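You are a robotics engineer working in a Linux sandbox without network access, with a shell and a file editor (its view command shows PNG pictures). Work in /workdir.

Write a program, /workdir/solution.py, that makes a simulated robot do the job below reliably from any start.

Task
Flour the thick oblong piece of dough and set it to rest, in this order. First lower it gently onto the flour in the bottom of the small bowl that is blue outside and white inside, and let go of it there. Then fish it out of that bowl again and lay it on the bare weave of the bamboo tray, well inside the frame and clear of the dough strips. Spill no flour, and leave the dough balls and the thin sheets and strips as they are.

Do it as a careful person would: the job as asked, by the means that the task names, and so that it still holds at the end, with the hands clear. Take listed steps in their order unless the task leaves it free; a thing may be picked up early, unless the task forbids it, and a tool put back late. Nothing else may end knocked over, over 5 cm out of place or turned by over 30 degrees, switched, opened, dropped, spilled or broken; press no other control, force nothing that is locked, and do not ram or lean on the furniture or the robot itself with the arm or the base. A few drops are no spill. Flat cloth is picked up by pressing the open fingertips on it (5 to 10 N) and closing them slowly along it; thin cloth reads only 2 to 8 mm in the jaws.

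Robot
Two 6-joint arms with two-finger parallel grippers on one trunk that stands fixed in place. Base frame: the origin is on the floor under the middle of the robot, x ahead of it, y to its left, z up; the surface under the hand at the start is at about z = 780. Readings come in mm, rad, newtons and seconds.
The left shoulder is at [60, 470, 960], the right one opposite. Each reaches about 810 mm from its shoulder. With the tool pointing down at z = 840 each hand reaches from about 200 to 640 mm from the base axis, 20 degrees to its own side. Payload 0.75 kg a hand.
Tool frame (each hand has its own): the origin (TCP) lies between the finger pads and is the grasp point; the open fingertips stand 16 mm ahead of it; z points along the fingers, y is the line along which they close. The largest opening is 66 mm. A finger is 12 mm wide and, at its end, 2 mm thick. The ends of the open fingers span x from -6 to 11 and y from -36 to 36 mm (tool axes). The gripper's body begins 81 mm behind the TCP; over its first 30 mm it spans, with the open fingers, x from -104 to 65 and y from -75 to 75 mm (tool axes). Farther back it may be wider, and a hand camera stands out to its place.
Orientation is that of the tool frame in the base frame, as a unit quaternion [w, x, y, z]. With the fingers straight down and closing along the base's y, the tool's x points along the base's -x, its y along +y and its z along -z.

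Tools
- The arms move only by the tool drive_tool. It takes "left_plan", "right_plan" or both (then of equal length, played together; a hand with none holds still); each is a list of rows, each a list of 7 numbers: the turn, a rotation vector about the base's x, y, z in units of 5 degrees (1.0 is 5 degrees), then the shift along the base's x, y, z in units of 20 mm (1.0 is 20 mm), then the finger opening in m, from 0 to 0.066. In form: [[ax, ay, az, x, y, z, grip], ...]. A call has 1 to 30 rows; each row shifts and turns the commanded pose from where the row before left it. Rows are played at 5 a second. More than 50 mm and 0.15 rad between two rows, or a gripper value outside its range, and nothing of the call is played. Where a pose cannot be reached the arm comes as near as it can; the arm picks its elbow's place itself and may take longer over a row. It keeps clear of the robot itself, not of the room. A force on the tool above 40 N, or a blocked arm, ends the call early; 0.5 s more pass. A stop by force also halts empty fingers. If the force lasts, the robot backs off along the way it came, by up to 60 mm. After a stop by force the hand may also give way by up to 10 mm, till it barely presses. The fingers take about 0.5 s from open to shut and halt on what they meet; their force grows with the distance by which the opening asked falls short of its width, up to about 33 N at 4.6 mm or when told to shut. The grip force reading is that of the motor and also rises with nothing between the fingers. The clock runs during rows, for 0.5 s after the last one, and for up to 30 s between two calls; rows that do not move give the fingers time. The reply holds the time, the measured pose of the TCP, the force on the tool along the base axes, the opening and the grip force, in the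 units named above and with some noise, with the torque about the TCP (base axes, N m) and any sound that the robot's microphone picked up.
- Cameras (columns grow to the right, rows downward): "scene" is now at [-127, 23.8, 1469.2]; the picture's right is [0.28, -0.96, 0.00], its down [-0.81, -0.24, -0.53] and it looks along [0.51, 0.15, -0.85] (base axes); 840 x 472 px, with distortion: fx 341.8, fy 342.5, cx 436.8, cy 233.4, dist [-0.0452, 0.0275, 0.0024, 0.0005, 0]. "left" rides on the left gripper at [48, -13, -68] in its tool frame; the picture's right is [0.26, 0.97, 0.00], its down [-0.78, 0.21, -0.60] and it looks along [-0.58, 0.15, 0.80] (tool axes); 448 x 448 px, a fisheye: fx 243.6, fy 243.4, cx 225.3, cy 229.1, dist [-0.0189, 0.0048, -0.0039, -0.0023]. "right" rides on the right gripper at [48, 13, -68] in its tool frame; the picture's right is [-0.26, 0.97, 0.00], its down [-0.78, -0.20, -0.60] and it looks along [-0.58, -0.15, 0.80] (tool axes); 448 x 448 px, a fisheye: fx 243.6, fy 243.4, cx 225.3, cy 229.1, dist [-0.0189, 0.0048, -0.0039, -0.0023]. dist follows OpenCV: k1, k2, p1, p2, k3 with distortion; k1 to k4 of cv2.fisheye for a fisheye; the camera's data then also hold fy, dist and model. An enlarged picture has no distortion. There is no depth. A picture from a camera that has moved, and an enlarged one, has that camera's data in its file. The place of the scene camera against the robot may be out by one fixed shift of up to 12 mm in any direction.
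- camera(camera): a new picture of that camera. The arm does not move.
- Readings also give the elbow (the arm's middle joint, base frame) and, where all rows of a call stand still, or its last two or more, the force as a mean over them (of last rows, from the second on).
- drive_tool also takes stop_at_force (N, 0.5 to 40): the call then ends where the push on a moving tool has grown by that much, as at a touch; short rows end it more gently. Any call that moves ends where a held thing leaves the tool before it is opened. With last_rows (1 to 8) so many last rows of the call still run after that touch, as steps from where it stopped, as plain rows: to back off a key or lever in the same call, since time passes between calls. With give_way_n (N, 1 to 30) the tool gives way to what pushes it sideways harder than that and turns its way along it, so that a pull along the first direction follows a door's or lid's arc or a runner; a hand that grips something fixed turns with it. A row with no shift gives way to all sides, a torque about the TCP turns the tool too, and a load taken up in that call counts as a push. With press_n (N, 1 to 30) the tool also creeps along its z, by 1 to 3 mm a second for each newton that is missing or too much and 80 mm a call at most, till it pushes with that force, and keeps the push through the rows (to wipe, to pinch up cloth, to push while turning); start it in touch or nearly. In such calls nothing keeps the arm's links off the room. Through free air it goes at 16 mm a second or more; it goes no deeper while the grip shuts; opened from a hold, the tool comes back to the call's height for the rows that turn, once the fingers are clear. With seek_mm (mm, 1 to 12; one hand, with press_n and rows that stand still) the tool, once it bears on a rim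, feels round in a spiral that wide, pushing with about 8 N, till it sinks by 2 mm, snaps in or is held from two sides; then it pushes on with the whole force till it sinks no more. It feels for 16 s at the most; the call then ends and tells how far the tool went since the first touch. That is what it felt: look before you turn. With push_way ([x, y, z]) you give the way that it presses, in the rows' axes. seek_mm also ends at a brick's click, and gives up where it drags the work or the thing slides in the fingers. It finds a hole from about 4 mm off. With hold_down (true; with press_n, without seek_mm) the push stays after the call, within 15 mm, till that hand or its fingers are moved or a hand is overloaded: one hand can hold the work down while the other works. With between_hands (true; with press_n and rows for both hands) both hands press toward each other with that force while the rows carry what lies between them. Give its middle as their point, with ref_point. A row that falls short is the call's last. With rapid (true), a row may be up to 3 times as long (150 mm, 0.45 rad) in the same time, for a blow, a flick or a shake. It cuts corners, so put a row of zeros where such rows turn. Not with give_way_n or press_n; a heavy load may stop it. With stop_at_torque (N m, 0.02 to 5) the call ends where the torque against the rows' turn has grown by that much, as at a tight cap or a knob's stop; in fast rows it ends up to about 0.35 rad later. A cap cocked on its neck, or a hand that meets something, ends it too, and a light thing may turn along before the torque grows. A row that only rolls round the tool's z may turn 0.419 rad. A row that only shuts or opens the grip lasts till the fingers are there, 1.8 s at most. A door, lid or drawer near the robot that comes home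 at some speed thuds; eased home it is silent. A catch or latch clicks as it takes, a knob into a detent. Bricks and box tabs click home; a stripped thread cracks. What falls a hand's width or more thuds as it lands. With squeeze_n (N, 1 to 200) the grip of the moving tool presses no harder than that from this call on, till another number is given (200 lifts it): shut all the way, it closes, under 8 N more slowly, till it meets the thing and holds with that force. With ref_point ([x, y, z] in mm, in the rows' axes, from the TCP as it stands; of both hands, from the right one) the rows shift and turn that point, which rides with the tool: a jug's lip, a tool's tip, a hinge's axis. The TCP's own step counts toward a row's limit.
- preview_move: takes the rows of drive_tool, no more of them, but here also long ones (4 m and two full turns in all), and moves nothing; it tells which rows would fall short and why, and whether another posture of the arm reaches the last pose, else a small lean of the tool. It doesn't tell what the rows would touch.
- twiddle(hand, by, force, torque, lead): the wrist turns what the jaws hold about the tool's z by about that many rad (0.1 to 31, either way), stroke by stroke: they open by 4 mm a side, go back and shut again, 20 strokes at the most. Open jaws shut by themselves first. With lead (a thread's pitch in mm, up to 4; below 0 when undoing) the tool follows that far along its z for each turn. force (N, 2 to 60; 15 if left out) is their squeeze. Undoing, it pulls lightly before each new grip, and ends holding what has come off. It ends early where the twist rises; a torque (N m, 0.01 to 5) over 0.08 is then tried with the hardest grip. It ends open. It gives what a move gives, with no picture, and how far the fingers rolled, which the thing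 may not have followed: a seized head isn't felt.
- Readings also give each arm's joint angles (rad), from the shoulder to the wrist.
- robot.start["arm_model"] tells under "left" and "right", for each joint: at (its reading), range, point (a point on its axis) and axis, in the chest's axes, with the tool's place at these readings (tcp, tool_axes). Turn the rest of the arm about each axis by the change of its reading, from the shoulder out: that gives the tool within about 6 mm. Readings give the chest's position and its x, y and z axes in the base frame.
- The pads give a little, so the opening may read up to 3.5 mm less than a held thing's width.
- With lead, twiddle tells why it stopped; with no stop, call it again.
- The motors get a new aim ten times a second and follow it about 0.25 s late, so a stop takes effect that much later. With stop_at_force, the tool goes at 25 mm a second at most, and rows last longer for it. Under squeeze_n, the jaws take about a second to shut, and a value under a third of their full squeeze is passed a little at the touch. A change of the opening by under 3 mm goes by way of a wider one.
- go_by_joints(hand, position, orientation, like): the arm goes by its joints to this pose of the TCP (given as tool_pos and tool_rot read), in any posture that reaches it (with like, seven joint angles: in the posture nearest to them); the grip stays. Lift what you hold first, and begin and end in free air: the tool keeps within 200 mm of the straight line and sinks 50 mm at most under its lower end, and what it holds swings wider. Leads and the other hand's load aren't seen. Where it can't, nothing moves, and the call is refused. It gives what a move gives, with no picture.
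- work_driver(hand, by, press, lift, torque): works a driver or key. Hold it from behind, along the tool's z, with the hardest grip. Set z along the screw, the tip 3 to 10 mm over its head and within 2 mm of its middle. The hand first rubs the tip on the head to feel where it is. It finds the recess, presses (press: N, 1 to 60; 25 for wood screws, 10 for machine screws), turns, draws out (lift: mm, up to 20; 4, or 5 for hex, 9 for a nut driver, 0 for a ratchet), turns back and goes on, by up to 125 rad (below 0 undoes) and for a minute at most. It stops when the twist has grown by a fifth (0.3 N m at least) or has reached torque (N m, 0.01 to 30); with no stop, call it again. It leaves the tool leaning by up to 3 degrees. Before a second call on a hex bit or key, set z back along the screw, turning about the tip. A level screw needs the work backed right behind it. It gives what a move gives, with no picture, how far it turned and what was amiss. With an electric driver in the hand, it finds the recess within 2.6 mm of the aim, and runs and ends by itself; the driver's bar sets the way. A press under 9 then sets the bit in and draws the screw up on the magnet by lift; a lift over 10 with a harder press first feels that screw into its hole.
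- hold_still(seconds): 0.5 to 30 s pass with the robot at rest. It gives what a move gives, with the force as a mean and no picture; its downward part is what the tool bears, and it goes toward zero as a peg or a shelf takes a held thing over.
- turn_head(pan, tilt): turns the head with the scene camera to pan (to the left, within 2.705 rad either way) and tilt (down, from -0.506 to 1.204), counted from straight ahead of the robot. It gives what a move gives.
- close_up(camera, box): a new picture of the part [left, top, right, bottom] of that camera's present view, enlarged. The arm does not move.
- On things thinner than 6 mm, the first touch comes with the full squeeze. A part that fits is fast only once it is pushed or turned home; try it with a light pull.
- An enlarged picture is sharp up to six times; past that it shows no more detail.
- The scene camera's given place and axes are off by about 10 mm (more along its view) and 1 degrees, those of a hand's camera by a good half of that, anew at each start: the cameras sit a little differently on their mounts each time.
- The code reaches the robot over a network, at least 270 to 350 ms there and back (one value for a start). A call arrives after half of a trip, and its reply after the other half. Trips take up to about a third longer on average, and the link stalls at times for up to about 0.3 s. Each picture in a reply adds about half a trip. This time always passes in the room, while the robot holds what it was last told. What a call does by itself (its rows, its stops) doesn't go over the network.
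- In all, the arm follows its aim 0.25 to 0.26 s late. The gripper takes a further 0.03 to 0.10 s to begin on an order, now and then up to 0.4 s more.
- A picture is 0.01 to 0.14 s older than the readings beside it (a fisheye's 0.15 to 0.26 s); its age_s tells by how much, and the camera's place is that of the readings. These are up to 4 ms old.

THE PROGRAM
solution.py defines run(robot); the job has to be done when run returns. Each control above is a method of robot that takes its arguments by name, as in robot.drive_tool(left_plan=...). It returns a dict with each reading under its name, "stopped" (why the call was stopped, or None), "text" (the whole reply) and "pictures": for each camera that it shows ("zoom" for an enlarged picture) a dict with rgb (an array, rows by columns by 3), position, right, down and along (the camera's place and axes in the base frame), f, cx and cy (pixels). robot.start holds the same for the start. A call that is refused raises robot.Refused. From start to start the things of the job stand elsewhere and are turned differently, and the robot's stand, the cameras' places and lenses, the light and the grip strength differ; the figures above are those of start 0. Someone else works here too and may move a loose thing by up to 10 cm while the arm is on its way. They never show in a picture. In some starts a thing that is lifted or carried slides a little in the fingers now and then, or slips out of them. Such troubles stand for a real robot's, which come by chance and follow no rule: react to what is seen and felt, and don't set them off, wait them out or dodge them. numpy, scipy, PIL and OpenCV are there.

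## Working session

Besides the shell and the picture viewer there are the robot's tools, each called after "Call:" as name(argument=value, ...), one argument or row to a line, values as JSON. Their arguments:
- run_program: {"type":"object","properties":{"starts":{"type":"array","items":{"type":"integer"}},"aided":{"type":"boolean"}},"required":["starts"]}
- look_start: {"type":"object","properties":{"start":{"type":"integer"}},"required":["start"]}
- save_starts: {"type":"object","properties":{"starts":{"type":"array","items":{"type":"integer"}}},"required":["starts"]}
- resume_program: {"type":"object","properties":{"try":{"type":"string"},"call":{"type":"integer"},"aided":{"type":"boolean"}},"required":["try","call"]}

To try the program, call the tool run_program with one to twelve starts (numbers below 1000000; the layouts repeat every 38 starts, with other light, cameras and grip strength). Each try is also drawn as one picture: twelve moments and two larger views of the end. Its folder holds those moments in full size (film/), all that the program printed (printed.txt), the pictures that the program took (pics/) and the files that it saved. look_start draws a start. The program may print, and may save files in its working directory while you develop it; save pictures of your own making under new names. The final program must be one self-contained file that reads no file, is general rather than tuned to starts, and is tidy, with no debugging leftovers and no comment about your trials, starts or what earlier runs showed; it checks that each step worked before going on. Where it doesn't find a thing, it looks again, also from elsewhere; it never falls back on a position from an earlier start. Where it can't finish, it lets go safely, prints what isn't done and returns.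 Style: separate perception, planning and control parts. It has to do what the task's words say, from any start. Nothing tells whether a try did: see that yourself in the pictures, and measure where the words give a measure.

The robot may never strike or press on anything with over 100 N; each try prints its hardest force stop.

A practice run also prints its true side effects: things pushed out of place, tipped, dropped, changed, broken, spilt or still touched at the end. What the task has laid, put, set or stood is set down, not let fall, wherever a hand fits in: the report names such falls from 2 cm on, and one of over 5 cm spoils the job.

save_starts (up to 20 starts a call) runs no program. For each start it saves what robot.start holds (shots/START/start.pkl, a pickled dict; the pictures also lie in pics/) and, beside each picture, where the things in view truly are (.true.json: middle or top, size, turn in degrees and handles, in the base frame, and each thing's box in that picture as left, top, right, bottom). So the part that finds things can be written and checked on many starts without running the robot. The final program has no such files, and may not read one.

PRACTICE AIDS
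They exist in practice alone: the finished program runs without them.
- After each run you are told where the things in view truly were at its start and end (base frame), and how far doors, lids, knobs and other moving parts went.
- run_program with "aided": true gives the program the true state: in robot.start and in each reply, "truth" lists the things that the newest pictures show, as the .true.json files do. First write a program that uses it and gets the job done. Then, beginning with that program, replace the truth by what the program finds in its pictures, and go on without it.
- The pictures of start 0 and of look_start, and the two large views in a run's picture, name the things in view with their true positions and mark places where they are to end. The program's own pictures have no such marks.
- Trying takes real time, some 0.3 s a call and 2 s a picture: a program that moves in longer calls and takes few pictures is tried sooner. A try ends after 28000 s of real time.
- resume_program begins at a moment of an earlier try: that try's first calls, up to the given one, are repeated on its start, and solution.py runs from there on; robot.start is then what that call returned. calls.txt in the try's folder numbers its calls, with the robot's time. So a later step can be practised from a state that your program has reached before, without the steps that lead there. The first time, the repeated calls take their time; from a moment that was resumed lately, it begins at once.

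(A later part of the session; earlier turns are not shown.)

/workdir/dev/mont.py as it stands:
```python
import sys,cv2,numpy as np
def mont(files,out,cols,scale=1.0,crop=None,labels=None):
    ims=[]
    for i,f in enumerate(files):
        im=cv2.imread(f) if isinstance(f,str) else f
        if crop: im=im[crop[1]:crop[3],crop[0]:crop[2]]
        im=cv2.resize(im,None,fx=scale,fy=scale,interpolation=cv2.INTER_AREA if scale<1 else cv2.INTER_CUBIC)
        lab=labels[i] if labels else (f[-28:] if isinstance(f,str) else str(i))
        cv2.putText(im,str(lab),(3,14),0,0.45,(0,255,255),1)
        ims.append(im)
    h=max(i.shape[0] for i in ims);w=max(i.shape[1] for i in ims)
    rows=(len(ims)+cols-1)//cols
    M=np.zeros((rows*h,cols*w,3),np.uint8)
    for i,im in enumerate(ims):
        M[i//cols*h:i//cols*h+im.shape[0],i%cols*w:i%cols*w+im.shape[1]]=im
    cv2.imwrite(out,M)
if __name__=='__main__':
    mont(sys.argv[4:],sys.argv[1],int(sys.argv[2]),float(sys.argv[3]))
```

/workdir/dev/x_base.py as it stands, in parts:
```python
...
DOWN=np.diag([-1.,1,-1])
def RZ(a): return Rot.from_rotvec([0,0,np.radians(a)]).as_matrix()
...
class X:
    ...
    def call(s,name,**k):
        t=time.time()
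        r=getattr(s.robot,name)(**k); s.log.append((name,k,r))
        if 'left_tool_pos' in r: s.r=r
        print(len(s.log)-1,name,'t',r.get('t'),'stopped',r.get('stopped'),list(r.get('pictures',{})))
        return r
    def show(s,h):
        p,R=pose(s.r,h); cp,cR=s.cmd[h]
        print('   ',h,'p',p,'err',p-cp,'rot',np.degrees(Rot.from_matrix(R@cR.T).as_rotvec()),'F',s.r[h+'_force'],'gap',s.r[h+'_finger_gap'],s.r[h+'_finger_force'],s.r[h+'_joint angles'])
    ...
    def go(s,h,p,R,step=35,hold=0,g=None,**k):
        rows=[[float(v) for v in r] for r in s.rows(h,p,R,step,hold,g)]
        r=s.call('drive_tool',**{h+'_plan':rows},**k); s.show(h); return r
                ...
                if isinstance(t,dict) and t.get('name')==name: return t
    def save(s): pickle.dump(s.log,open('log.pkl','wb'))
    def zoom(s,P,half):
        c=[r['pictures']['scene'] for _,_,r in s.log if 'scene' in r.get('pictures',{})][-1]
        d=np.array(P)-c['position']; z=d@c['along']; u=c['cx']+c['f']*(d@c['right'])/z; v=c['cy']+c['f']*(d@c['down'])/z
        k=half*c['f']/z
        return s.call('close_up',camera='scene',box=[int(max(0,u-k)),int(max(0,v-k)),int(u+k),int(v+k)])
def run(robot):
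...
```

```bash
cd /workdir; ls runs/004_start2 runs/004_start2/*/; grep -v "^[0-9]* {'name': 'cereal" runs/004_start2/printed.txt | cut -c1-260
```

```text
runs/004_start2:
calls.txt
film
film.png
log.pkl
pics
printed.txt
solution.py

runs/004_start2/film/:
00_0s.png
01_8s.png
02_8s.png
03_14s.png
04_19s.png
05_25s.png
06_25s.png
07_33s.png
08_38s.png
09_43s.png
10_43s.png
11_44s.png

runs/004_start2/pics/:
000_left.json
000_left.png
000_right.json
000_right.png
000_scene.json
000_scene.png
006_zoom.json
006_zoom.png
011_zoom.json
011_zoom.png
017_zoom.json
017_zoom.png
023_zoom.json
023_zoom.png
028_zoom.json
028_zoom.png
[{'name': 'flattened dough piece', 'centre': [427.0, -265.0, 784.0], 'corners': [[450.0, -232.0, 788.0], [401.0, -232.0, 782.0], [397.0, -295.0, 782.0], [446.0, -301.0, 788.0]], 'top_z': 789.0}, {'name': 'cereal bowl', 'centre': [328.0, -4.0, 814.0], 'size': [
1 turn_head t 1.4 stopped None []
t: 1.4
left_tool_pos: [306.9, 178.6, 1115.6]
left_tool_rot: [-0.003, 0.0, 1.0, 0.005]
left_force: [0.3, 0.0, 0.0]
left_ft_torque: [0.09, -0.06, 0.04]
left_finger_gap: 66.1
left_finger_force: 0.0
left_joint angles: [0.869, 0.106, 0.0, 1.253, -0.002, 1.794, 0.867]
left_elbow: [120.0, 401.6, 1254.0]
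right_tool_pos: [277.3, -84.8, 1079.2]
right_tool_rot: [-0.003, 0.0, 1.0, -0.005]
right_force: [-3.2, -6.8, -4.3]
right_ft_torque: [0.35, -0.1, 0.05]
right_finger_gap: 66.1
right_finger_force: 0.0
right_joint angles: [1.058, 0.314, 0.0, 1.084, 0.0, 1.758, 1.056]
right_elbow: [130.2, -337.0, 1230.2]
chest position: [-0.0, 0.0, 960.2]
chest axes: [[1.0, 0.0, 0.0], [0.0, 1.0, 0.0], [0.0, 0.0, 1.0]]
head pan, tilt: [0.099, 0.852]
2 drive_tool t 4.8 stopped None []
    left p [ 296.6  595.3 1052.9] err [-3.4 -4.7  2.9] rot [-1.15  0.23  0.  ] F [-10.8, -5.5, -6.7] gap 66.1 0.0 [-0.499, -0.291, 0.0, 1.902, 0.014, 1.545, -0.501]
t: 4.8
left_tool_pos: [296.6, 595.3, 1052.9]
left_tool_rot: [-0.002, 0.0, 1.0, -0.01]
left_force: [-10.8, -5.5, -6.7]
left_ft_torque: [-0.06, 0.33, 0.0]
left_finger_gap: 66.1
left_finger_force: 0.0
left_joint angles: [-0.499, -0.291, 0.0, 1.902, 0.014, 1.545, -0.501]
left_elbow: [34.1, 457.6, 1260.4]
right_tool_pos: [277.3, -84.8, 1079.4]
right_tool_rot: [-0.003, 0.0, 1.0, -0.005]
right_force: [-2.2, -4.4, -3.7]
right_ft_torque: [0.28, -0.06, 0.04]
right_finger_gap: 66.1
right_finger_force: 0.0
right_joint angles: [1.058, 0.314, 0.0, 1.082, 0.0, 1.758, 1.056]
right_elbow: [130.2, -337.0, 1230.2]
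left joints allow a turn about the tool's z of: [2.443, -3.491]
chest position: [-0.0, 0.0, 960.2]
chest axes: [[1.0, 0.0, 0.0], [0.0, 1.0, 0.0], [0.0, 0.0, 1.0]]
head pan, tilt: [0.099, 0.852]
3 drive_tool t 8.1 stopped None []
    right p [ 424.7 -267.   958.3] err [-2.3 -2.   8.3] rot [0.6  1.04 0.01] F [2.3, 1.9, 7.2] gap 66.1 0.1 [0.499, 0.244, 0.0, 1.592, 0.019, 1.316, -1.016]
4 drive_tool t 9.7 stopped None []
    right p [ 425.2 -267.2  955.5] err [-1.8 -2.2  5.5] rot [0.45 1.36 0.01] F [-6.6, -2.4, 0.4] gap 66.1 0.0 [0.497, 0.25, 0.0, 1.593, 0.019, 1.316, -1.018]
5 close_up t None stopped None ['zoom']
6 drive_tool t 12.1 stopped None []
    right p [ 426.2 -266.9  867.6] err [-0.8 -1.9  7.6] rot [ 0.53  1.28 -0.15] F [3.5, 1.4, 5.7] gap 66.1 0.0 [0.497, 0.367, 0.0, 1.733, 0.019, 1.058, -1.019]
7 drive_tool t 13.7 stopped None []
    right p [ 426.3 -266.9  832.5] err [-0.7 -1.9  7.5] rot [ 0.36  1.29 -0.15] F [5.5, 1.7, 4.7] gap 66.1 0.1 [0.497, 0.429, 0.0, 1.77, 0.019, 0.96, -1.021]
8 drive_tool t 17.5 stopped stopped in row 14 (right hand): the force on the tool changed by as much as was asked; the commanded pose now lies on the row's line, as far along as the tool got []
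    right p [ 426.5 -266.6  796.5] err [-0.5 -1.6 11.5] rot [0.53 1.28 0.1 ] F [-3.2, -1.1, 0.0] gap 66.1 0.0 [0.499, 0.503, 0.0, 1.789, 0.023, 0.866, -1.028]
t: 17.5
left_tool_pos: [298.3, 597.8, 1054.3]
left_tool_rot: [0.003, -0.001, 1.0, -0.01]
left_force: [-4.6, -2.1, -4.1]
left_ft_torque: [0.25, -0.26, 0.01]
left_finger_gap: 66.1
left_finger_force: 0.1
left_joint angles: [-0.506, -0.29, 0.0, 1.895, 0.017, 1.541, -0.506]
left_elbow: [35.1, 457.2, 1266.5]
right_tool_pos: [426.5, -266.6, 796.5]
right_tool_rot: [-0.005, -0.686, 0.728, 0.011]
right_force: [-3.2, -1.1, 0.0]
right_ft_torque: [0.19, -0.32, 0.07]
right_finger_gap: 66.1
right_finger_force: 0.0
right_joint angles: [0.499, 0.503, 0.0, 1.789, 0.023, 0.866, -1.028]
right_elbow: [233.0, -374.9, 1195.7]
right joints allow a turn about the tool's z of: [4.014, -1.92]
chest position: [-0.1, 0.0, 960.2]
chest axes: [[1.0, 0.0, 0.0001], [0.0, 1.0, 0.0], [-0.0001, 0.0, 1.0]]
head pan, tilt: [0.099, 0.852]
stopped in row 14 (right hand): the force on the tool changed by as much as was asked; the commanded pose now lies on the row's line, as far along as the tool got
9 close_up t None stopped None ['zoom']
10 drive_tool t 19.4 stopped None []
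    right p [ 426.5 -266.6  796.6] err [0.  0.  0.1] rot [0.53 1.28 0.1 ] F [-1.1, -1.4, 0.1] gap 66.1 0.0 [0.499, 0.503, 0.0, 1.787, 0.023, 0.867, -1.028]
11 drive_tool t 25.2 stopped None []
    right p [ 426.5 -266.6  796.6] err [0.  0.  0.1] rot [0.53 1.28 0.1 ] F [-0.9, -0.2, -0.3] gap 11.2 2.6 [0.499, 0.503, 0.0, 1.787, 0.023, 0.867, -1.028]
t: 25.2
left_tool_pos: [298.5, 597.7, 1054.9]
left_tool_rot: [0.003, 0.0, 1.0, -0.01]
left_force: [-3.2, -1.3, -2.1]
left_mean force: [-3.19, -1.44, -2.64]
left_ft_torque: [0.15, -0.17, 0.0]
left_finger_gap: 66.1
left_finger_force: 0.0
left_joint angles: [-0.506, -0.288, 0.0, 1.892, 0.019, 1.543, -0.506]
left_elbow: [35.1, 457.2, 1266.5]
right_tool_pos: [426.5, -266.6, 796.6]
right_tool_rot: [-0.005, -0.686, 0.728, 0.011]
right_force: [-0.9, -0.2, -0.3]
right_mean force: [-1.3, -0.56, -0.08]
right_ft_torque: [0.06, -0.21, 0.02]
right_finger_gap: 11.2
right_finger_force: 2.6
right_joint angles: [0.499, 0.503, 0.0, 1.787, 0.023, 0.867, -1.028]
right_elbow: [233.0, -374.9, 1195.7]
right joints allow a turn about the tool's z of: [4.014, -1.92]
chest position: [-0.0, 0.0, 960.2]
chest axes: [[1.0, 0.0, 0.0], [0.0, 1.0, 0.0], [0.0, 0.0, 1.0]]
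head pan, tilt: [0.099, 0.852]
12 drive_tool t 26.8 stopped None []
    right p [ 422.1 -268.9  813.8] err [ -4.4  -2.3 -12.7] rot [-0.32  2.85  0.18] F [-3.3, -1.5, -9.1] gap 11.1 1.5 [0.497, 0.469, 0.0, 1.775, 0.023, 0.944, -1.028]
13 close_up t None stopped None ['zoom']
14 drive_tool t 29.4 stopped None []
    right p [ 426.7 -266.   896. ] err [ -0.3  -1.  -14. ] rot [-0.31  3.01  0.01] F [-2.1, -1.7, -10.5] gap 7.6 3.2 [0.499, 0.344, 0.0, 1.663, 0.021, 1.183, -1.021]
15 drive_tool t 32.6 stopped None []
    right p [330.1  -8.2 908.5] err [ 2.1 -4.2 -1.5] rot [ 0.27  0.88 -0.06] F [-11.8, -23.8, -4.5] gap 7.3 3.6 [1.037, 0.7, 0.0, 1.014, 0.014, 1.433, -0.473]
16 drive_tool t 34.2 stopped None []
    right p [332.8  -3.9 854.5] err [4.8 0.1 4.5] rot [ 0.67  0.63 -0.31] F [3.4, 4.9, 5.6] gap 7.3 2.7 [1.037, 0.763, 0.0, 1.082, 0.014, 1.292, -0.473]
17 drive_tool t 35.6 stopped stopped in row 3 (right hand): the force on the tool changed by as much as was asked; the commanded pose now lies on the row's line, as far along as the tool got []
    right p [332.3  -4.5 849.9] err [ 4.3 -0.5 49.9] rot [ 0.27  0.72 -0.31] F [0.0, -2.3, -3.2] gap 7.3 2.5 [1.037, 0.77, 0.0, 1.084, 0.012, 1.29, -0.473]
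t: 35.6
left_tool_pos: [298.3, 597.6, 1054.6]
left_tool_rot: [0.002, 0.0, 1.0, -0.01]
left_force: [-0.3, 0.5, 0.5]
left_ft_torque: [0.07, 0.0, 0.01]
left_finger_gap: 66.1
left_finger_force: 0.1
left_joint angles: [-0.506, -0.288, 0.0, 1.894, 0.019, 1.543, -0.506]
left_elbow: [35.1, 457.2, 1266.5]
right_tool_pos: [332.3, -4.5, 849.9]
right_tool_rot: [-0.003, -0.683, 0.73, 0.006]
right_force: [0.0, -2.3, -3.2]
right_ft_torque: [0.46, -0.14, 0.0]
right_finger_gap: 7.3
right_finger_force: 2.5
right_joint angles: [1.037, 0.77, 0.0, 1.084, 0.012, 1.29, -0.473]
right_elbow: [188.9, -249.2, 1136.5]
right joints allow a turn about the tool's z of: [3.491, -2.443]
chest position: [-0.0, 0.0, 960.2]
chest axes: [[1.0, 0.0, 0.0], [0.0, 1.0, 0.0], [0.0, 0.0, 1.0]]
head pan, tilt: [0.099, 0.852]
stopped in row 3 (right hand): the force on the tool changed by as much as was asked; the commanded pose now lies on the row's line, as far along as the tool got
18 close_up t None stopped None ['zoom']
19 drive_tool t 38.1 stopped None []
    right p [331.4  -5.8 853.1] err [-0.9 -1.3  3.2] rot [-0.38  0.9  -0.31] F [-5.7, -11.6, -2.3] gap 59.8 0.0 [1.038, 0.77, 0.0, 1.073, 0.012, 1.311, -0.471]
20 drive_tool t 40.4 stopped None []
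    right p [326.4  -4.5 893.8] err [ -1.6  -0.5 -16.2] rot [-1.97  1.92 -0.31] F [-1.6, -3.4, -9.2] gap 59.8 0.0 [1.047, 0.754, 0.0, 0.965, 0.01, 1.468, -0.461]
21 drive_tool t 43.0 stopped None []
    right p [ 425.7 -261.6  949.5] err [-1.3  3.4 -0.5] rot [-0.19  1.87 -0.15] F [15.8, 9.9, 1.2] gap 59.8 0.0 [0.511, 0.276, 0.0, 1.578, 0.014, 1.319, -0.998]
22 close_up t None stopped None ['zoom']
0 {'name': 'flattened dough piece', 'centre': [427.0, -265.0, 784.0], 'corners': [[450.0, -232.0, 788.0], [401.0, -232.0, 782.0], [397.0, -295.0, 782.0], [446.0, -301.0, 788.0]], 'top_z': 789.0}
1 {'name': 'flattened dough piece', 'centre': [427.0, -265.0, 784.0], 'corners': [[450.0, -232.0, 788.0], [401.0, -232.0, 782.0], [397.0, -295.0, 782.0], [446.0, -301.0, 788.0]], 'top_z': 789.0}
2 {'name': 'flattened dough piece', 'centre': [427.0, -265.0, 784.0], 'corners': [[450.0, -232.0, 788.0], [401.0, -232.0, 782.0], [397.0, -295.0, 782.0], [446.0, -301.0, 788.0]], 'top_z': 789.0}
3 {'name': 'flattened dough piece', 'centre': [427.0, -265.0, 784.0], 'corners': [[450.0, -232.0, 788.0], [401.0, -232.0, 782.0], [397.0, -295.0, 782.0], [446.0, -301.0, 788.0]], 'top_z': 789.0}
4 {'name': 'flattened dough piece', 'centre': [427.0, -265.0, 784.0], 'corners': [[450.0, -232.0, 788.0], [401.0, -232.0, 782.0], [397.0, -295.0, 782.0], [446.0, -301.0, 788.0]], 'top_z': 789.0}
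5 {'name': 'flattened dough piece', 'centre': [427.0, -265.0, 784.0], 'corners': [[450.0, -232.0, 788.0], [401.0, -232.0, 782.0], [397.0, -295.0, 782.0], [446.0, -301.0, 788.0]], 'top_z': 789.0}
6 {'name': 'flattened dough piece', 'centre': [427.0, -265.0, 784.0], 'corners': [[450.0, -232.0, 788.0], [401.0, -232.0, 782.0], [397.0, -295.0, 782.0], [446.0, -301.0, 788.0]], 'top_z': 789.0}
7 {'name': 'flattened dough piece', 'centre': [427.0, -265.0, 784.0], 'corners': [[450.0, -232.0, 788.0], [401.0, -232.0, 782.0], [397.0, -295.0, 782.0], [446.0, -301.0, 788.0]], 'top_z': 789.0}
8 {'name': 'flattened dough piece', 'centre': [427.0, -265.0, 784.0], 'corners': [[450.0, -232.0, 788.0], [401.0, -232.0, 782.0], [397.0, -295.0, 782.0], [446.0, -301.0, 788.0]], 'top_z': 789.0}
9 {'name': 'flattened dough piece', 'centre': [427.0, -265.0, 784.0], 'corners': [[450.0, -232.0, 788.0], [401.0, -232.0, 782.0], [397.0, -295.0, 782.0], [446.0, -301.0, 788.0]], 'top_z': 789.0}
10 {'name': 'flattened dough piece', 'centre': [427.0, -265.0, 784.0], 'corners': [[450.0, -232.0, 788.0], [401.0, -232.0, 782.0], [397.0, -295.0, 782.0], [446.0, -301.0, 788.0]], 'top_z': 789.0}
11 {'name': 'flattened dough piece', 'centre': [426.0, -265.0, 788.0], 'corners': [[450.0, -302.0, 786.0], [447.0, -230.0, 785.0], [401.0, -228.0, 784.0], [404.0, -299.0, 782.0]], 'top_z': 804.0}
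12 {'name': 'flattened dough piece', 'centre': [422.0, -268.0, 803.0], 'corners': [[446.0, -304.0, 800.0], [444.0, -236.0, 798.0], [396.0, -232.0, 797.0], [400.0, -302.0, 797.0]], 'top_z': 821.0}
13 {'name': 'flattened dough piece', 'centre': [422.0, -268.0, 804.0], 'corners': [[446.0, -304.0, 800.0], [444.0, -236.0, 798.0], [396.0, -232.0, 797.0], [400.0, -302.0, 797.0]], 'top_z': 821.0}
14 {'name': 'flattened dough piece', 'centre': [427.0, -266.0, 884.0], 'corners': [[452.0, -302.0, 880.0], [449.0, -234.0, 877.0], [401.0, -231.0, 875.0], [410.0, -304.0, 878.0]], 'top_z': 905.0}
15 {'name': 'flattened dough piece', 'centre': [331.0, -6.0, 897.0], 'corners': [[355.0, -41.0, 892.0], [353.0, 27.0, 890.0], [305.0, 29.0, 887.0], [311.0, -41.0, 892.0]], 'top_z': 918.0}
16 {'name': 'flattened dough piece', 'centre': [333.0, -1.0, 842.0], 'corners': [[357.0, -37.0, 837.0], [355.0, 31.0, 836.0], [307.0, 34.0, 833.0], [313.0, -36.0, 837.0]], 'top_z': 864.0}
17 {'name': 'flattened dough piece', 'centre': [333.0, -2.0, 838.0], 'corners': [[357.0, -37.0, 833.0], [355.0, 31.0, 832.0], [307.0, 33.0, 828.0], [313.0, -37.0, 833.0]], 'top_z': 860.0}
18 {'name': 'flattened dough piece', 'centre': [333.0, -2.0, 838.0], 'corners': [[357.0, -37.0, 833.0], [355.0, 31.0, 832.0], [307.0, 33.0, 828.0], [313.0, -37.0, 833.0]], 'top_z': 860.0}
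19 {'name': 'flattened dough piece', 'centre': [332.0, -4.0, 804.0], 'corners': [[356.0, -40.0, 804.0], [352.0, 33.0, 801.0], [306.0, 33.0, 800.0], [310.0, -39.0, 795.0]], 'top_z': 822.0}
20 {'name': 'flattened dough piece', 'centre': [332.0, -4.0, 804.0], 'corners': [[356.0, -40.0, 804.0], [352.0, 33.0, 801.0], [306.0, 33.0, 800.0], [310.0, -40.0, 795.0]], 'top_z': 822.0}
21 {'name': 'flattened dough piece', 'centre': [332.0, -4.0, 804.0], 'corners': [[356.0, -40.0, 804.0], [352.0, 33.0, 801.0], [306.0, 33.0, 800.0], [310.0, -40.0, 795.0]], 'top_z': 822.0}
22 {'name': 'flattened dough piece', 'centre': [332.0, -4.0, 804.0], 'corners': [[356.0, -40.0, 804.0], [352.0, 33.0, 801.0], [306.0, 33.0, 800.0], [310.0, -40.0, 795.0]], 'top_z': 822.0}
```

View /workdir/runs/004_start2/film.png

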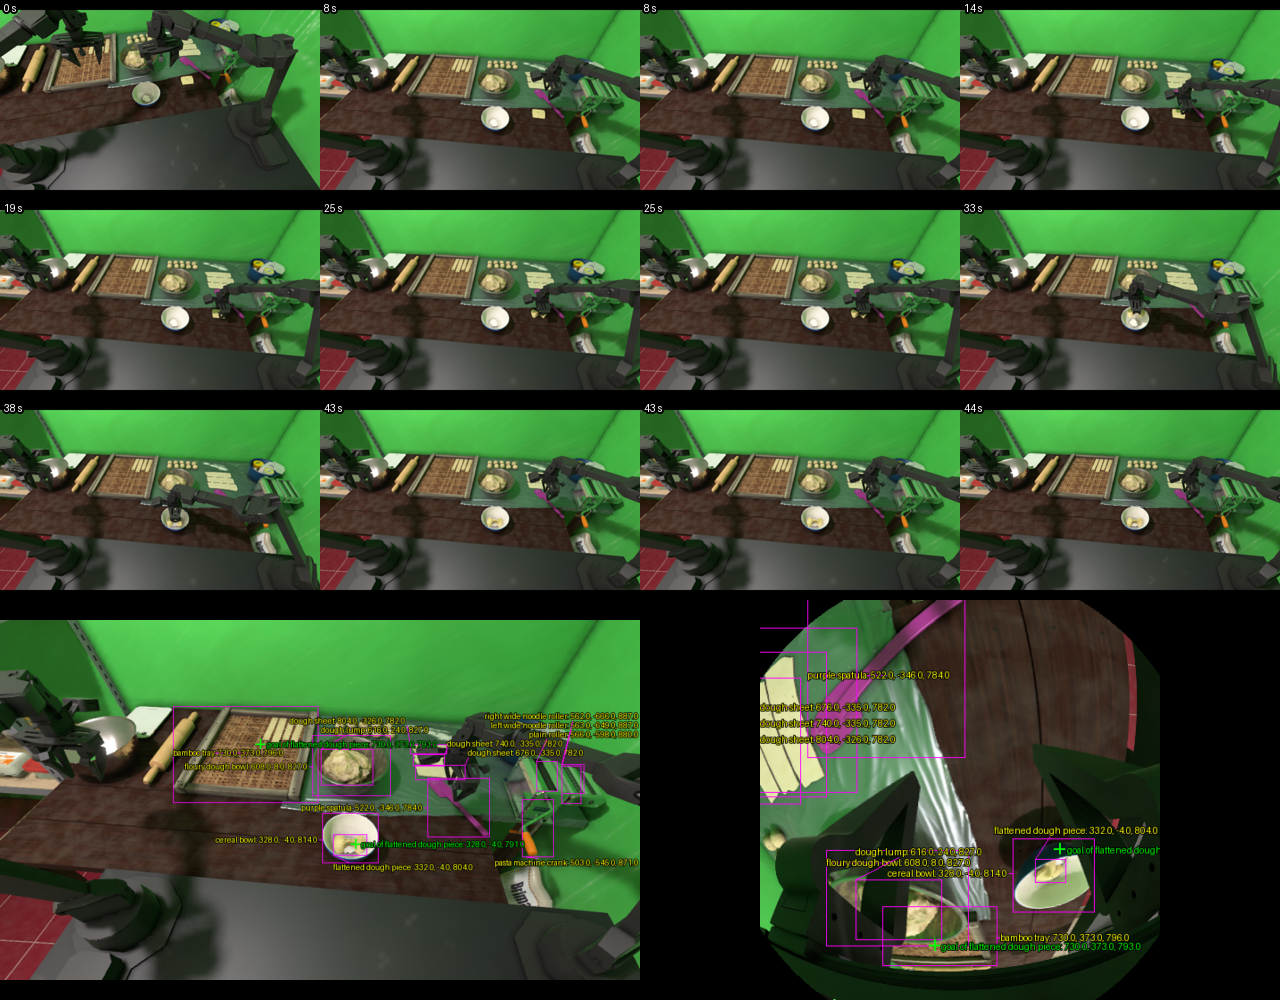

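```bash
cd /workdir; cat runs/004_start2/pics/006_zoom.json; python3 dev/mont.py /tmp/m.png 3 0.7 runs/004_start2/pics/*zoom.png; python3 -c "
import cv2;print(cv2.imread('/workdir/runs/004_start2/pics/006_zoom.png').shape)"; cat runs/004_start2/calls.txt | cut -c1-200 | head -5
```

```text
{"position": [-111.5, 9.6, 1483.4], "right": [0.0999, -0.995, 0.0], "down": [-0.7482, -0.0751, -0.6592], "along": [0.6559, 0.0658, -0.7519], "f": 1266.6, "cx": 162.0, "cy": 676.4, "age_s": 0.119}(475, 840, 3)
1 1.4 s turn_head
2 4.8 s drive_tool
3 8.1 s drive_tool
4 9.7 s drive_tool
5 10.0 s close_up
```

View /tmp/m.png

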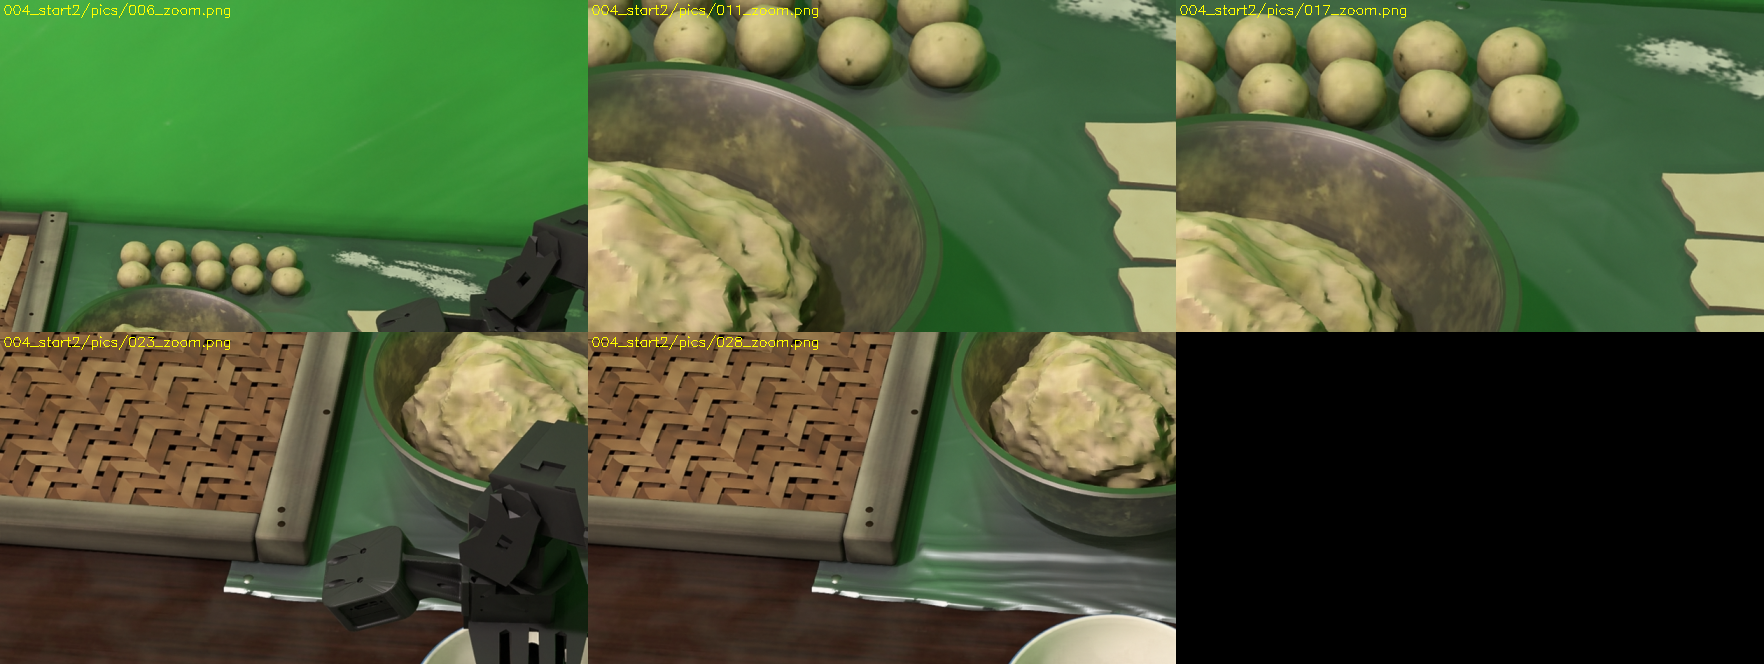

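```bash
cd /workdir; cat > dev/geo.py <<'E'
import numpy as np,cv2,pickle,json
from scipy.spatial.transform import Rotation as Rot
np.set_printoptions(precision=2,suppress=True,linewidth=200)
class Cam:
    def __init__(s,p):
        s.rgb=p.get('rgb'); s.p=np.array(p['position'],float)
        M=np.array([p['right'],p['down'],p['along']],float).T
        u,_,vt=np.linalg.svd(M); s.R=u@vt
        s.f=np.array([p['f'],p.get('fy',p['f'])]); s.c=np.array([p['cx'],p['cy']]); s.model=p.get('model'); s.k=np.array(p.get('dist',[0]*5),float)
    def proj(s,P):
        v=(np.asarray(P,float)-s.p)@s.R
        x,y,z=v[...,0],v[...,1],v[...,2];k=s.k
        if s.model=='fisheye':
            r=np.hypot(x,y)+1e-9;t=np.minimum(np.arctan2(r,z),1.45);t2=t*t
            g=t*(1+t2*(k[0]+t2*(k[1]+t2*(k[2]+t2*k[3]))))/r
            return np.stack([x*g,y*g],-1)*s.f+s.c
        z=np.maximum(z,1e-3);x=x/z;y=y/z;r2=x*x+y*y
        g=1+r2*(k[0]+r2*(k[1]+r2*k[4]))
        return np.stack([x*g+2*k[2]*x*y+k[3]*(r2+2*x*x),y*g+k[2]*(r2+2*y*y)+2*k[3]*x*y],-1)*s.f+s.c
    def ortho(s,x0,x1,y0,y1,z,res):
        X,Y=np.meshgrid(np.arange(x1,x0,-res),np.arange(y1,y0,-res),indexing='ij')
        uv=s.proj(np.stack([X,Y,np.full_like(X,z)],-1)).astype(np.float32)
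        return cv2.remap(s.rgb,uv[...,0],uv[...,1],cv2.INTER_LINEAR)
def start(s): return pickle.load(open(f'/workdir/shots/{s}/start.pkl','rb'))
def truth(s):
    T={}
    for c in ['scene','left','right']:
        for t in json.load(open(f'/workdir/shots/{s}/pics/000_{c}.true.json'))['things']: T.setdefault(t['name'],t)
    return T
E
cat > dev/o1.py <<'E'
from geo import *
from mont import mont
ims=[];lab=[]
for s in [1,2,8,14]:
    d=start(s);T=truth(s)
    for c in['scene','left','right']:
        o=Cam(d['pictures'][c]).ortho(150,1000,-550,700,782,2.0)[...,::-1].copy()
        px=lambda P:(int((700-P[1])/2),int((1000-P[0])/2))
        cv2.polylines(o,[np.array([px(p) for p in T['flattened dough piece']['corners']])],True,(0,0,255))
        cv2.circle(o,px(T['cereal bowl']['centre']),15,(0,0,255))
        t=T['bamboo tray'];a=np.radians(t['yaw']);u=np.array([np.cos(a),np.sin(a)]);v=np.array([-u[1],u[0]])
        cv2.polylines(o,[np.array([px(np.array(t['centre'][:2])+i*210*u+j*245*v) for i,j in[(1,1),(1,-1),(-1,-1),(-1,1)]])],True,(0,0,255))
        ims.append(o);lab.append(f'{s} {c}')
mont(ims,'/tmp/m.png',3,labels=lab)
E
cd dev; python3 o1.py; cat ../shots/2/pics/000_right.true.json
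```

```text
{"time_s": 0.0, "things": [{"name": "flattened dough piece", "centre": [427.0, -265.0, 784.0], "corners": [[450.0, -232.0, 788.0], [401.0, -232.0, 782.0], [397.0, -295.0, 782.0], [446.0, -301.0, 788.0]], "top_z": 789.0, "box": [126, 176, 169, 209]}, {"name": "cereal bowl", "centre": [328.0, -4.0, 814.0], "size": [150.0, 148.0, 68.0], "yaw": -60.0, "tilt": 0, "foot_top_z": [780.0, 848.0], "box": [241, 74, 356, 186]}, {"name": "bamboo tray", "centre": [730.0, 373.0, 796.0], "size": [420.0, 490.0, 32.0], "yaw": -90.0, "tilt": 0, "foot_top_z": [780.0, 812.0], "box": [332, 227, 443, 327]}, {"name": "floury dough bowl", "centre": [608.0, 8.0, 827.0], "size": [252.0, 248.0, 94.0], "yaw": -90.0, "tilt": 0, "foot_top_z": [780.0, 875.0], "box": [240, 220, 362, 317]}, {"name": "dough lump", "centre": [616.0, 24.0, 827.0], "corners": [[698.0, 22.0, 829.0], [602.0, 105.0, 822.0], [543.0, 1.0, 809.0], [634.0, -63.0, 820.0]], "top_z": 893.0, "box": [265, 236, 346, 295]}]}
```

View /tmp/m.png

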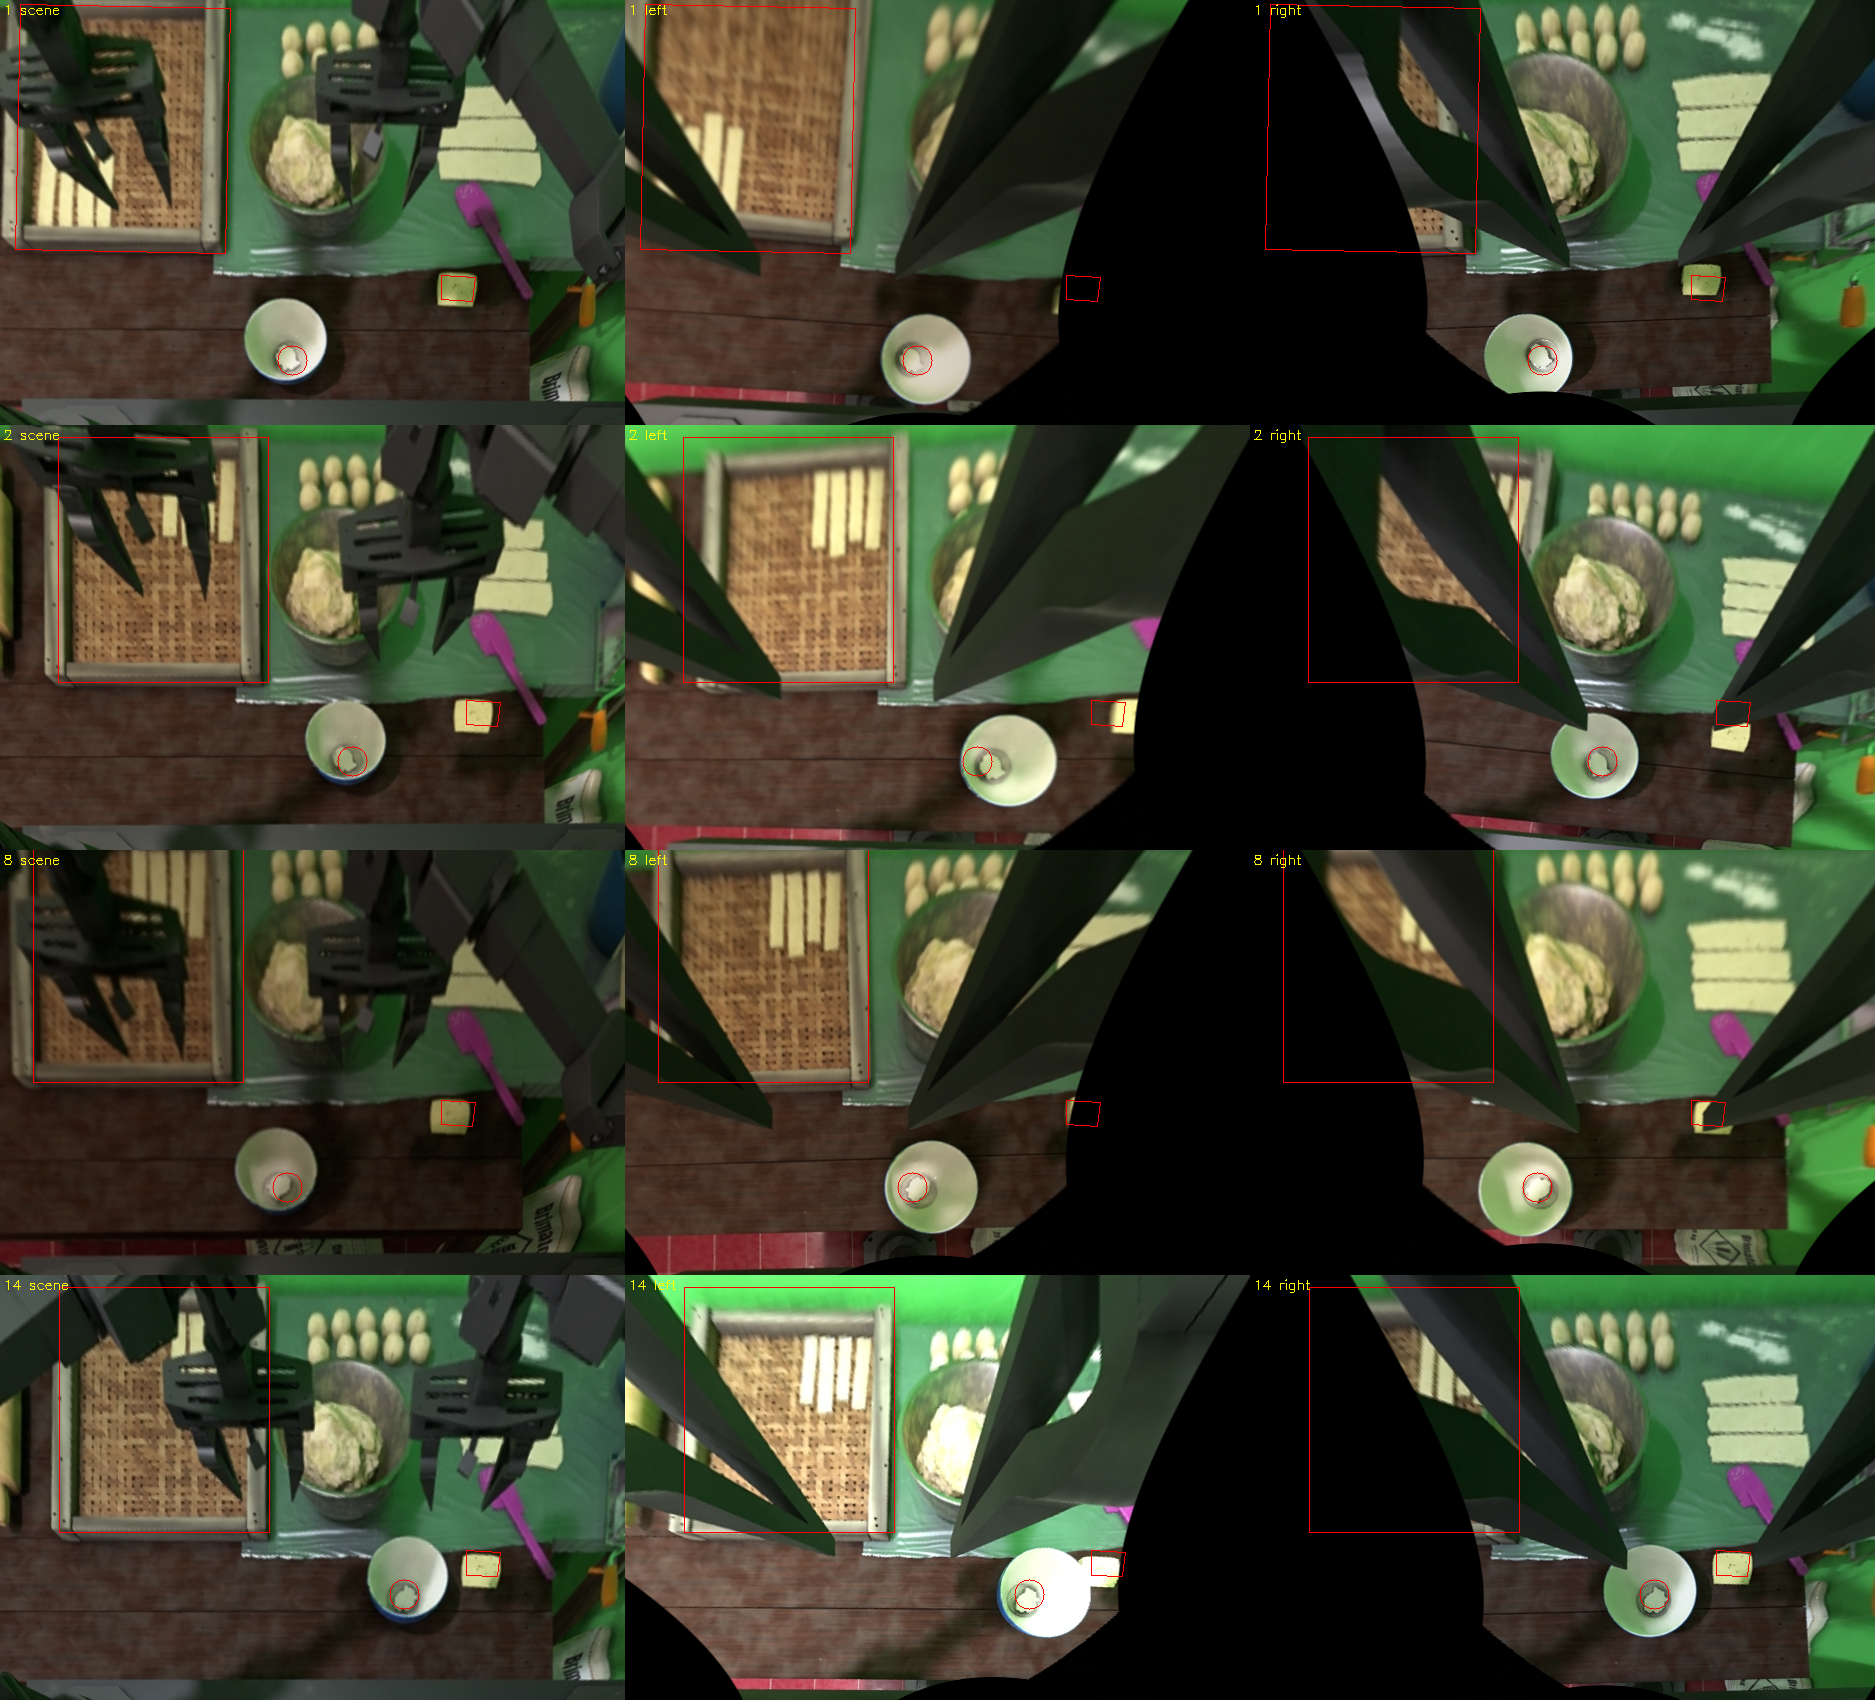

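```bash
cd /workdir; python3 - <<'E'
s=open('dev/x_base.py').read()
s=s.replace("""    def save(s)""","""    def dough(s):
        t=s.truth('flattened dough piece'); print('    dough',t['centre'],t['top_z'],np.array(t['corners']).astype(int).tolist())
    def save(s)""")
s=s.replace("""r.get('stopped'),list(r.get('pictures',{})))""","""(r.get('stopped') or '')[:70],list(r.get('pictures',{})))""")
s=s.replace("box=[int(max(0,u-k)),int(max(0,v-k)),int(u+k),int(v+k)]","box=[int(max(0,u-k)),int(max(0,v-k)),int(u+k),int(v+k)]")
open('dev/x_base.py','w').write(s)
E
cat > dev/x2.py <<'E'
def main(x):
    d=np.array(x.truth('flattened dough piece')['centre']); b=np.array(x.truth('cereal bowl')['centre'])
    x.call('turn_head',pan=-0.3,tilt=0.85)
    x.go('left',[300,600,1050],DOWN)
    x.call('camera',camera='scene')
    R=RZ(90)@DOWN
    x.go('right',[d[0],d[1],900],R)
    x.zoom(d,60); x.zoom(b,80)
    x.call('camera',camera='right')
    x.go('right',[d[0],d[1],825],R,step=10)
    x.call('camera',camera='right')
    for g in (0.048,0.035,0.02):
        x.go('right',[d[0],d[1],785],R,step=5,g=0.066); x.dough()
        x.call('camera',camera='right')
        rows=[[0,0,0,0,0,0,float(v)] for v in np.arange(0.062,g-0.001,-0.004)]+[[0,0,0,0,0,0,g]]*0
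        x.g['right']=rows[-1][-1]
        x.call('drive_tool',right_plan=rows); x.show('right'); x.dough()
        x.call('camera',camera='right')
        x.go('right',[d[0],d[1],850],R,step=8); x.dough()
        x.call('camera',camera='right'); x.zoom(d+[0,0,40],60)
        x.call('hold_still',seconds=4); x.show('right'); x.dough()
        x.go('right',[d[0],d[1],790],R,step=8); x.dough()
        x.go('right',[d[0],d[1],790],R,g=0.066); x.dough()
        x.go('right',[d[0],d[1],860],R,step=10); x.dough()
        x.call('camera',camera='right'); x.zoom(d,60); x.dough()
E
cat dev/x_base.py dev/x2.py > solution.py
```

```text
(no output)
```

Call:
run_program(
  starts=[2],
  aided=true,
)

```text
start 2: the program ran to its end; ended at 79 s after 48 calls; force stops 1, the hardest at 53 N; side effects: none; picture: runs/005_start2/film.png
truly, at the start (base frame, mm): flattened dough piece middle [427.0, -265.0, 784.0]; cereal bowl middle [328.0, -4.0, 814.0], turned -60.0 degrees; bamboo tray middle [730.0, 373.0, 796.0], turned -90.0 degrees; floury dough bowl middle [608.0, 8.0, 827.0], turned -90.0 degrees; dough lump middle [616.0, 24.0, 827.0]
truly, at the end (base frame, mm): flattened dough piece middle [397.0, -275.0, 784.0]; cereal bowl middle [328.0, -4.0, 814.0], turned -60.0 degrees; bamboo tray middle [730.0, 373.0, 796.0], turned -90.0 degrees; purple spatula middle [522.0, -346.0, 784.0], turned -151.0 degrees; dough sheet middle [676.0, -335.0, 782.0]; pasta machine crank middle [503.0, -545.0, 871.0], turned to -0.0 degrees (shut 0.0, open 360.0); dough sheet middle [740.0, -335.0, 782.0]; floury dough bowl middle [608.0, 8.0, 827.0], turned -90.0 degrees; dough lump middle [616.0, 24.0, 827.0]; plain roller middle [566.0, -598.0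, 880.0], turned to -0.0 degrees (shut 0.0, open 360.0); dough sheet middle [804.0, -326.0, 782.0]; thickness dial middle [668.0, -586.0, 880.0], turned to 45.0 degrees (shut 0.0, open 270.0)
truly, parts that move: pasta machine crank turns from 0 (shut) to 360 (open) degrees: -0 at the start, -0 to -0 on the way, -0 at the end; plain roller turns from 0 (shut) to 360 (open) degrees: -0 at the start, -0 to -0 on the way, -0 at the end; thickness dial turns from 0 (shut) to 270 (open) degrees: 45 at the start, 45 to 45 on the way, 45 at the end
 [381, -235, 782], [384, -304, 782]]
36 drive_tool t 58.9 stopped  []
    right p [ 431.8 -263.8  801.2] err [ 4.8  1.2 16.2] rot [ 1.3  -0.16  0.49] F [4.8, 1.8, 9.1] gap 65.6 0.2 [0.497, 0.494, 0.0, 1.784, 0.024, 0.853, -1.098]
    dough [410.0, -268.0, 784.0] 791.0 [[434, -303, 788], [432, -234, 788], [382, -234, 782], [385, -304, 783]]
37 camera t None stopped  ['right']
38 drive_tool t 62.9 stopped  []
    right p [ 429.7 -263.8  798.9] err [ 2.7  1.2 13.9] rot [1.3  0.16 0.65] F [1.6, 1.7, 5.9] gap 24.9 0.1 [0.499, 0.497, 0.0, 1.791, 0.028, 0.846, -1.101]
    dough [423.0, -267.0, 784.0] 792.0 [[447, -304, 788], [446, -233, 788], [396, -229, 782], [402, -307, 783]]
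39 camera t None stopped  ['right']
40 drive_tool t 66.0 stopped  []
    right p [ 424.2 -266.8  845.7] err [-2.8 -1.8 -4.3] rot [0.16 2.27 0.65] F [-3.1, -1.2, -10.2] gap 21.4 0.0 [0.499, 0.408, 0.0, 1.751, 0.024, 1.014, -1.098]
    dough [417.0, -271.0, 785.0] 792.0 [[441, -308, 788], [440, -237, 788], [390, -233, 782], [396, -312, 783]]
41 camera t None stopped  ['right']
42 close_up t None stopped  ['zoom']
43 hold_still t 71.9 stopped  []
    right p [ 425.9 -265.9  848. ] err [-1.1 -0.9 -2. ] rot [0.41 1.86 0.65] F [1.7, 0.4, -7.3] gap 21.4 0.0 [0.499, 0.405, 0.0, 1.745, 0.024, 1.018, -1.098]
    dough [417.0, -271.0, 785.0] 792.0 [[441, -308, 788], [440, -237, 788], [390, -233, 782], [396, -312, 783]]
44 drive_tool t 74.3 stopped  []
    right p [ 430.4 -263.9  805.4] err [ 3.4  1.1 15.4] rot [ 1.3  -0.16  0.65] F [3.4, 2.3, 6.8] gap 21.4 0.0 [0.499, 0.482, 0.0, 1.789, 0.024, 0.859, -1.098]
    dough [417.0, -271.0, 784.0] 791.0 [[441, -308, 788], [440, -237, 788], [390, -233, 782], [396, -312, 783]]
45 drive_tool t 75.8 stopped  []
    right p [ 429.9 -264.2  804.2] err [ 2.9  0.8 14.2] rot [ 1.22 -0.08  0.65] F [-0.7, -0.5, 4.7] gap 65.8 0.0 [0.499, 0.483, 0.0, 1.789, 0.024, 0.857, -1.098]
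    dough [398.0, -274.0, 784.0] 791.0 [[424, -310, 788], [420, -239, 788], [370, -236, 782], [374, -313, 782]]
46 drive_tool t 78.0 stopped  []
    right p [ 423.1 -267.6  855.1] err [-3.9 -2.6 -4.9] rot [0.08 2.35 0.65] F [-2.4, -0.6, -8.9] gap 65.9 0.0 [0.499, 0.389, 0.0, 1.745, 0.023, 1.042, -1.096]
    dough [397.0, -275.0, 784.0] 791.0 [[422, -311, 788], [419, -240, 788], [369, -237, 782], [373, -313, 782]]
47 camera t None stopped  ['right']
48 close_up t None stopped  ['zoom']
    dough [397.0, -275.0, 784.0] 791.0 [[422, -311, 788], [419, -240, 788], [369, -237, 782], [373, -313, 782]]
```

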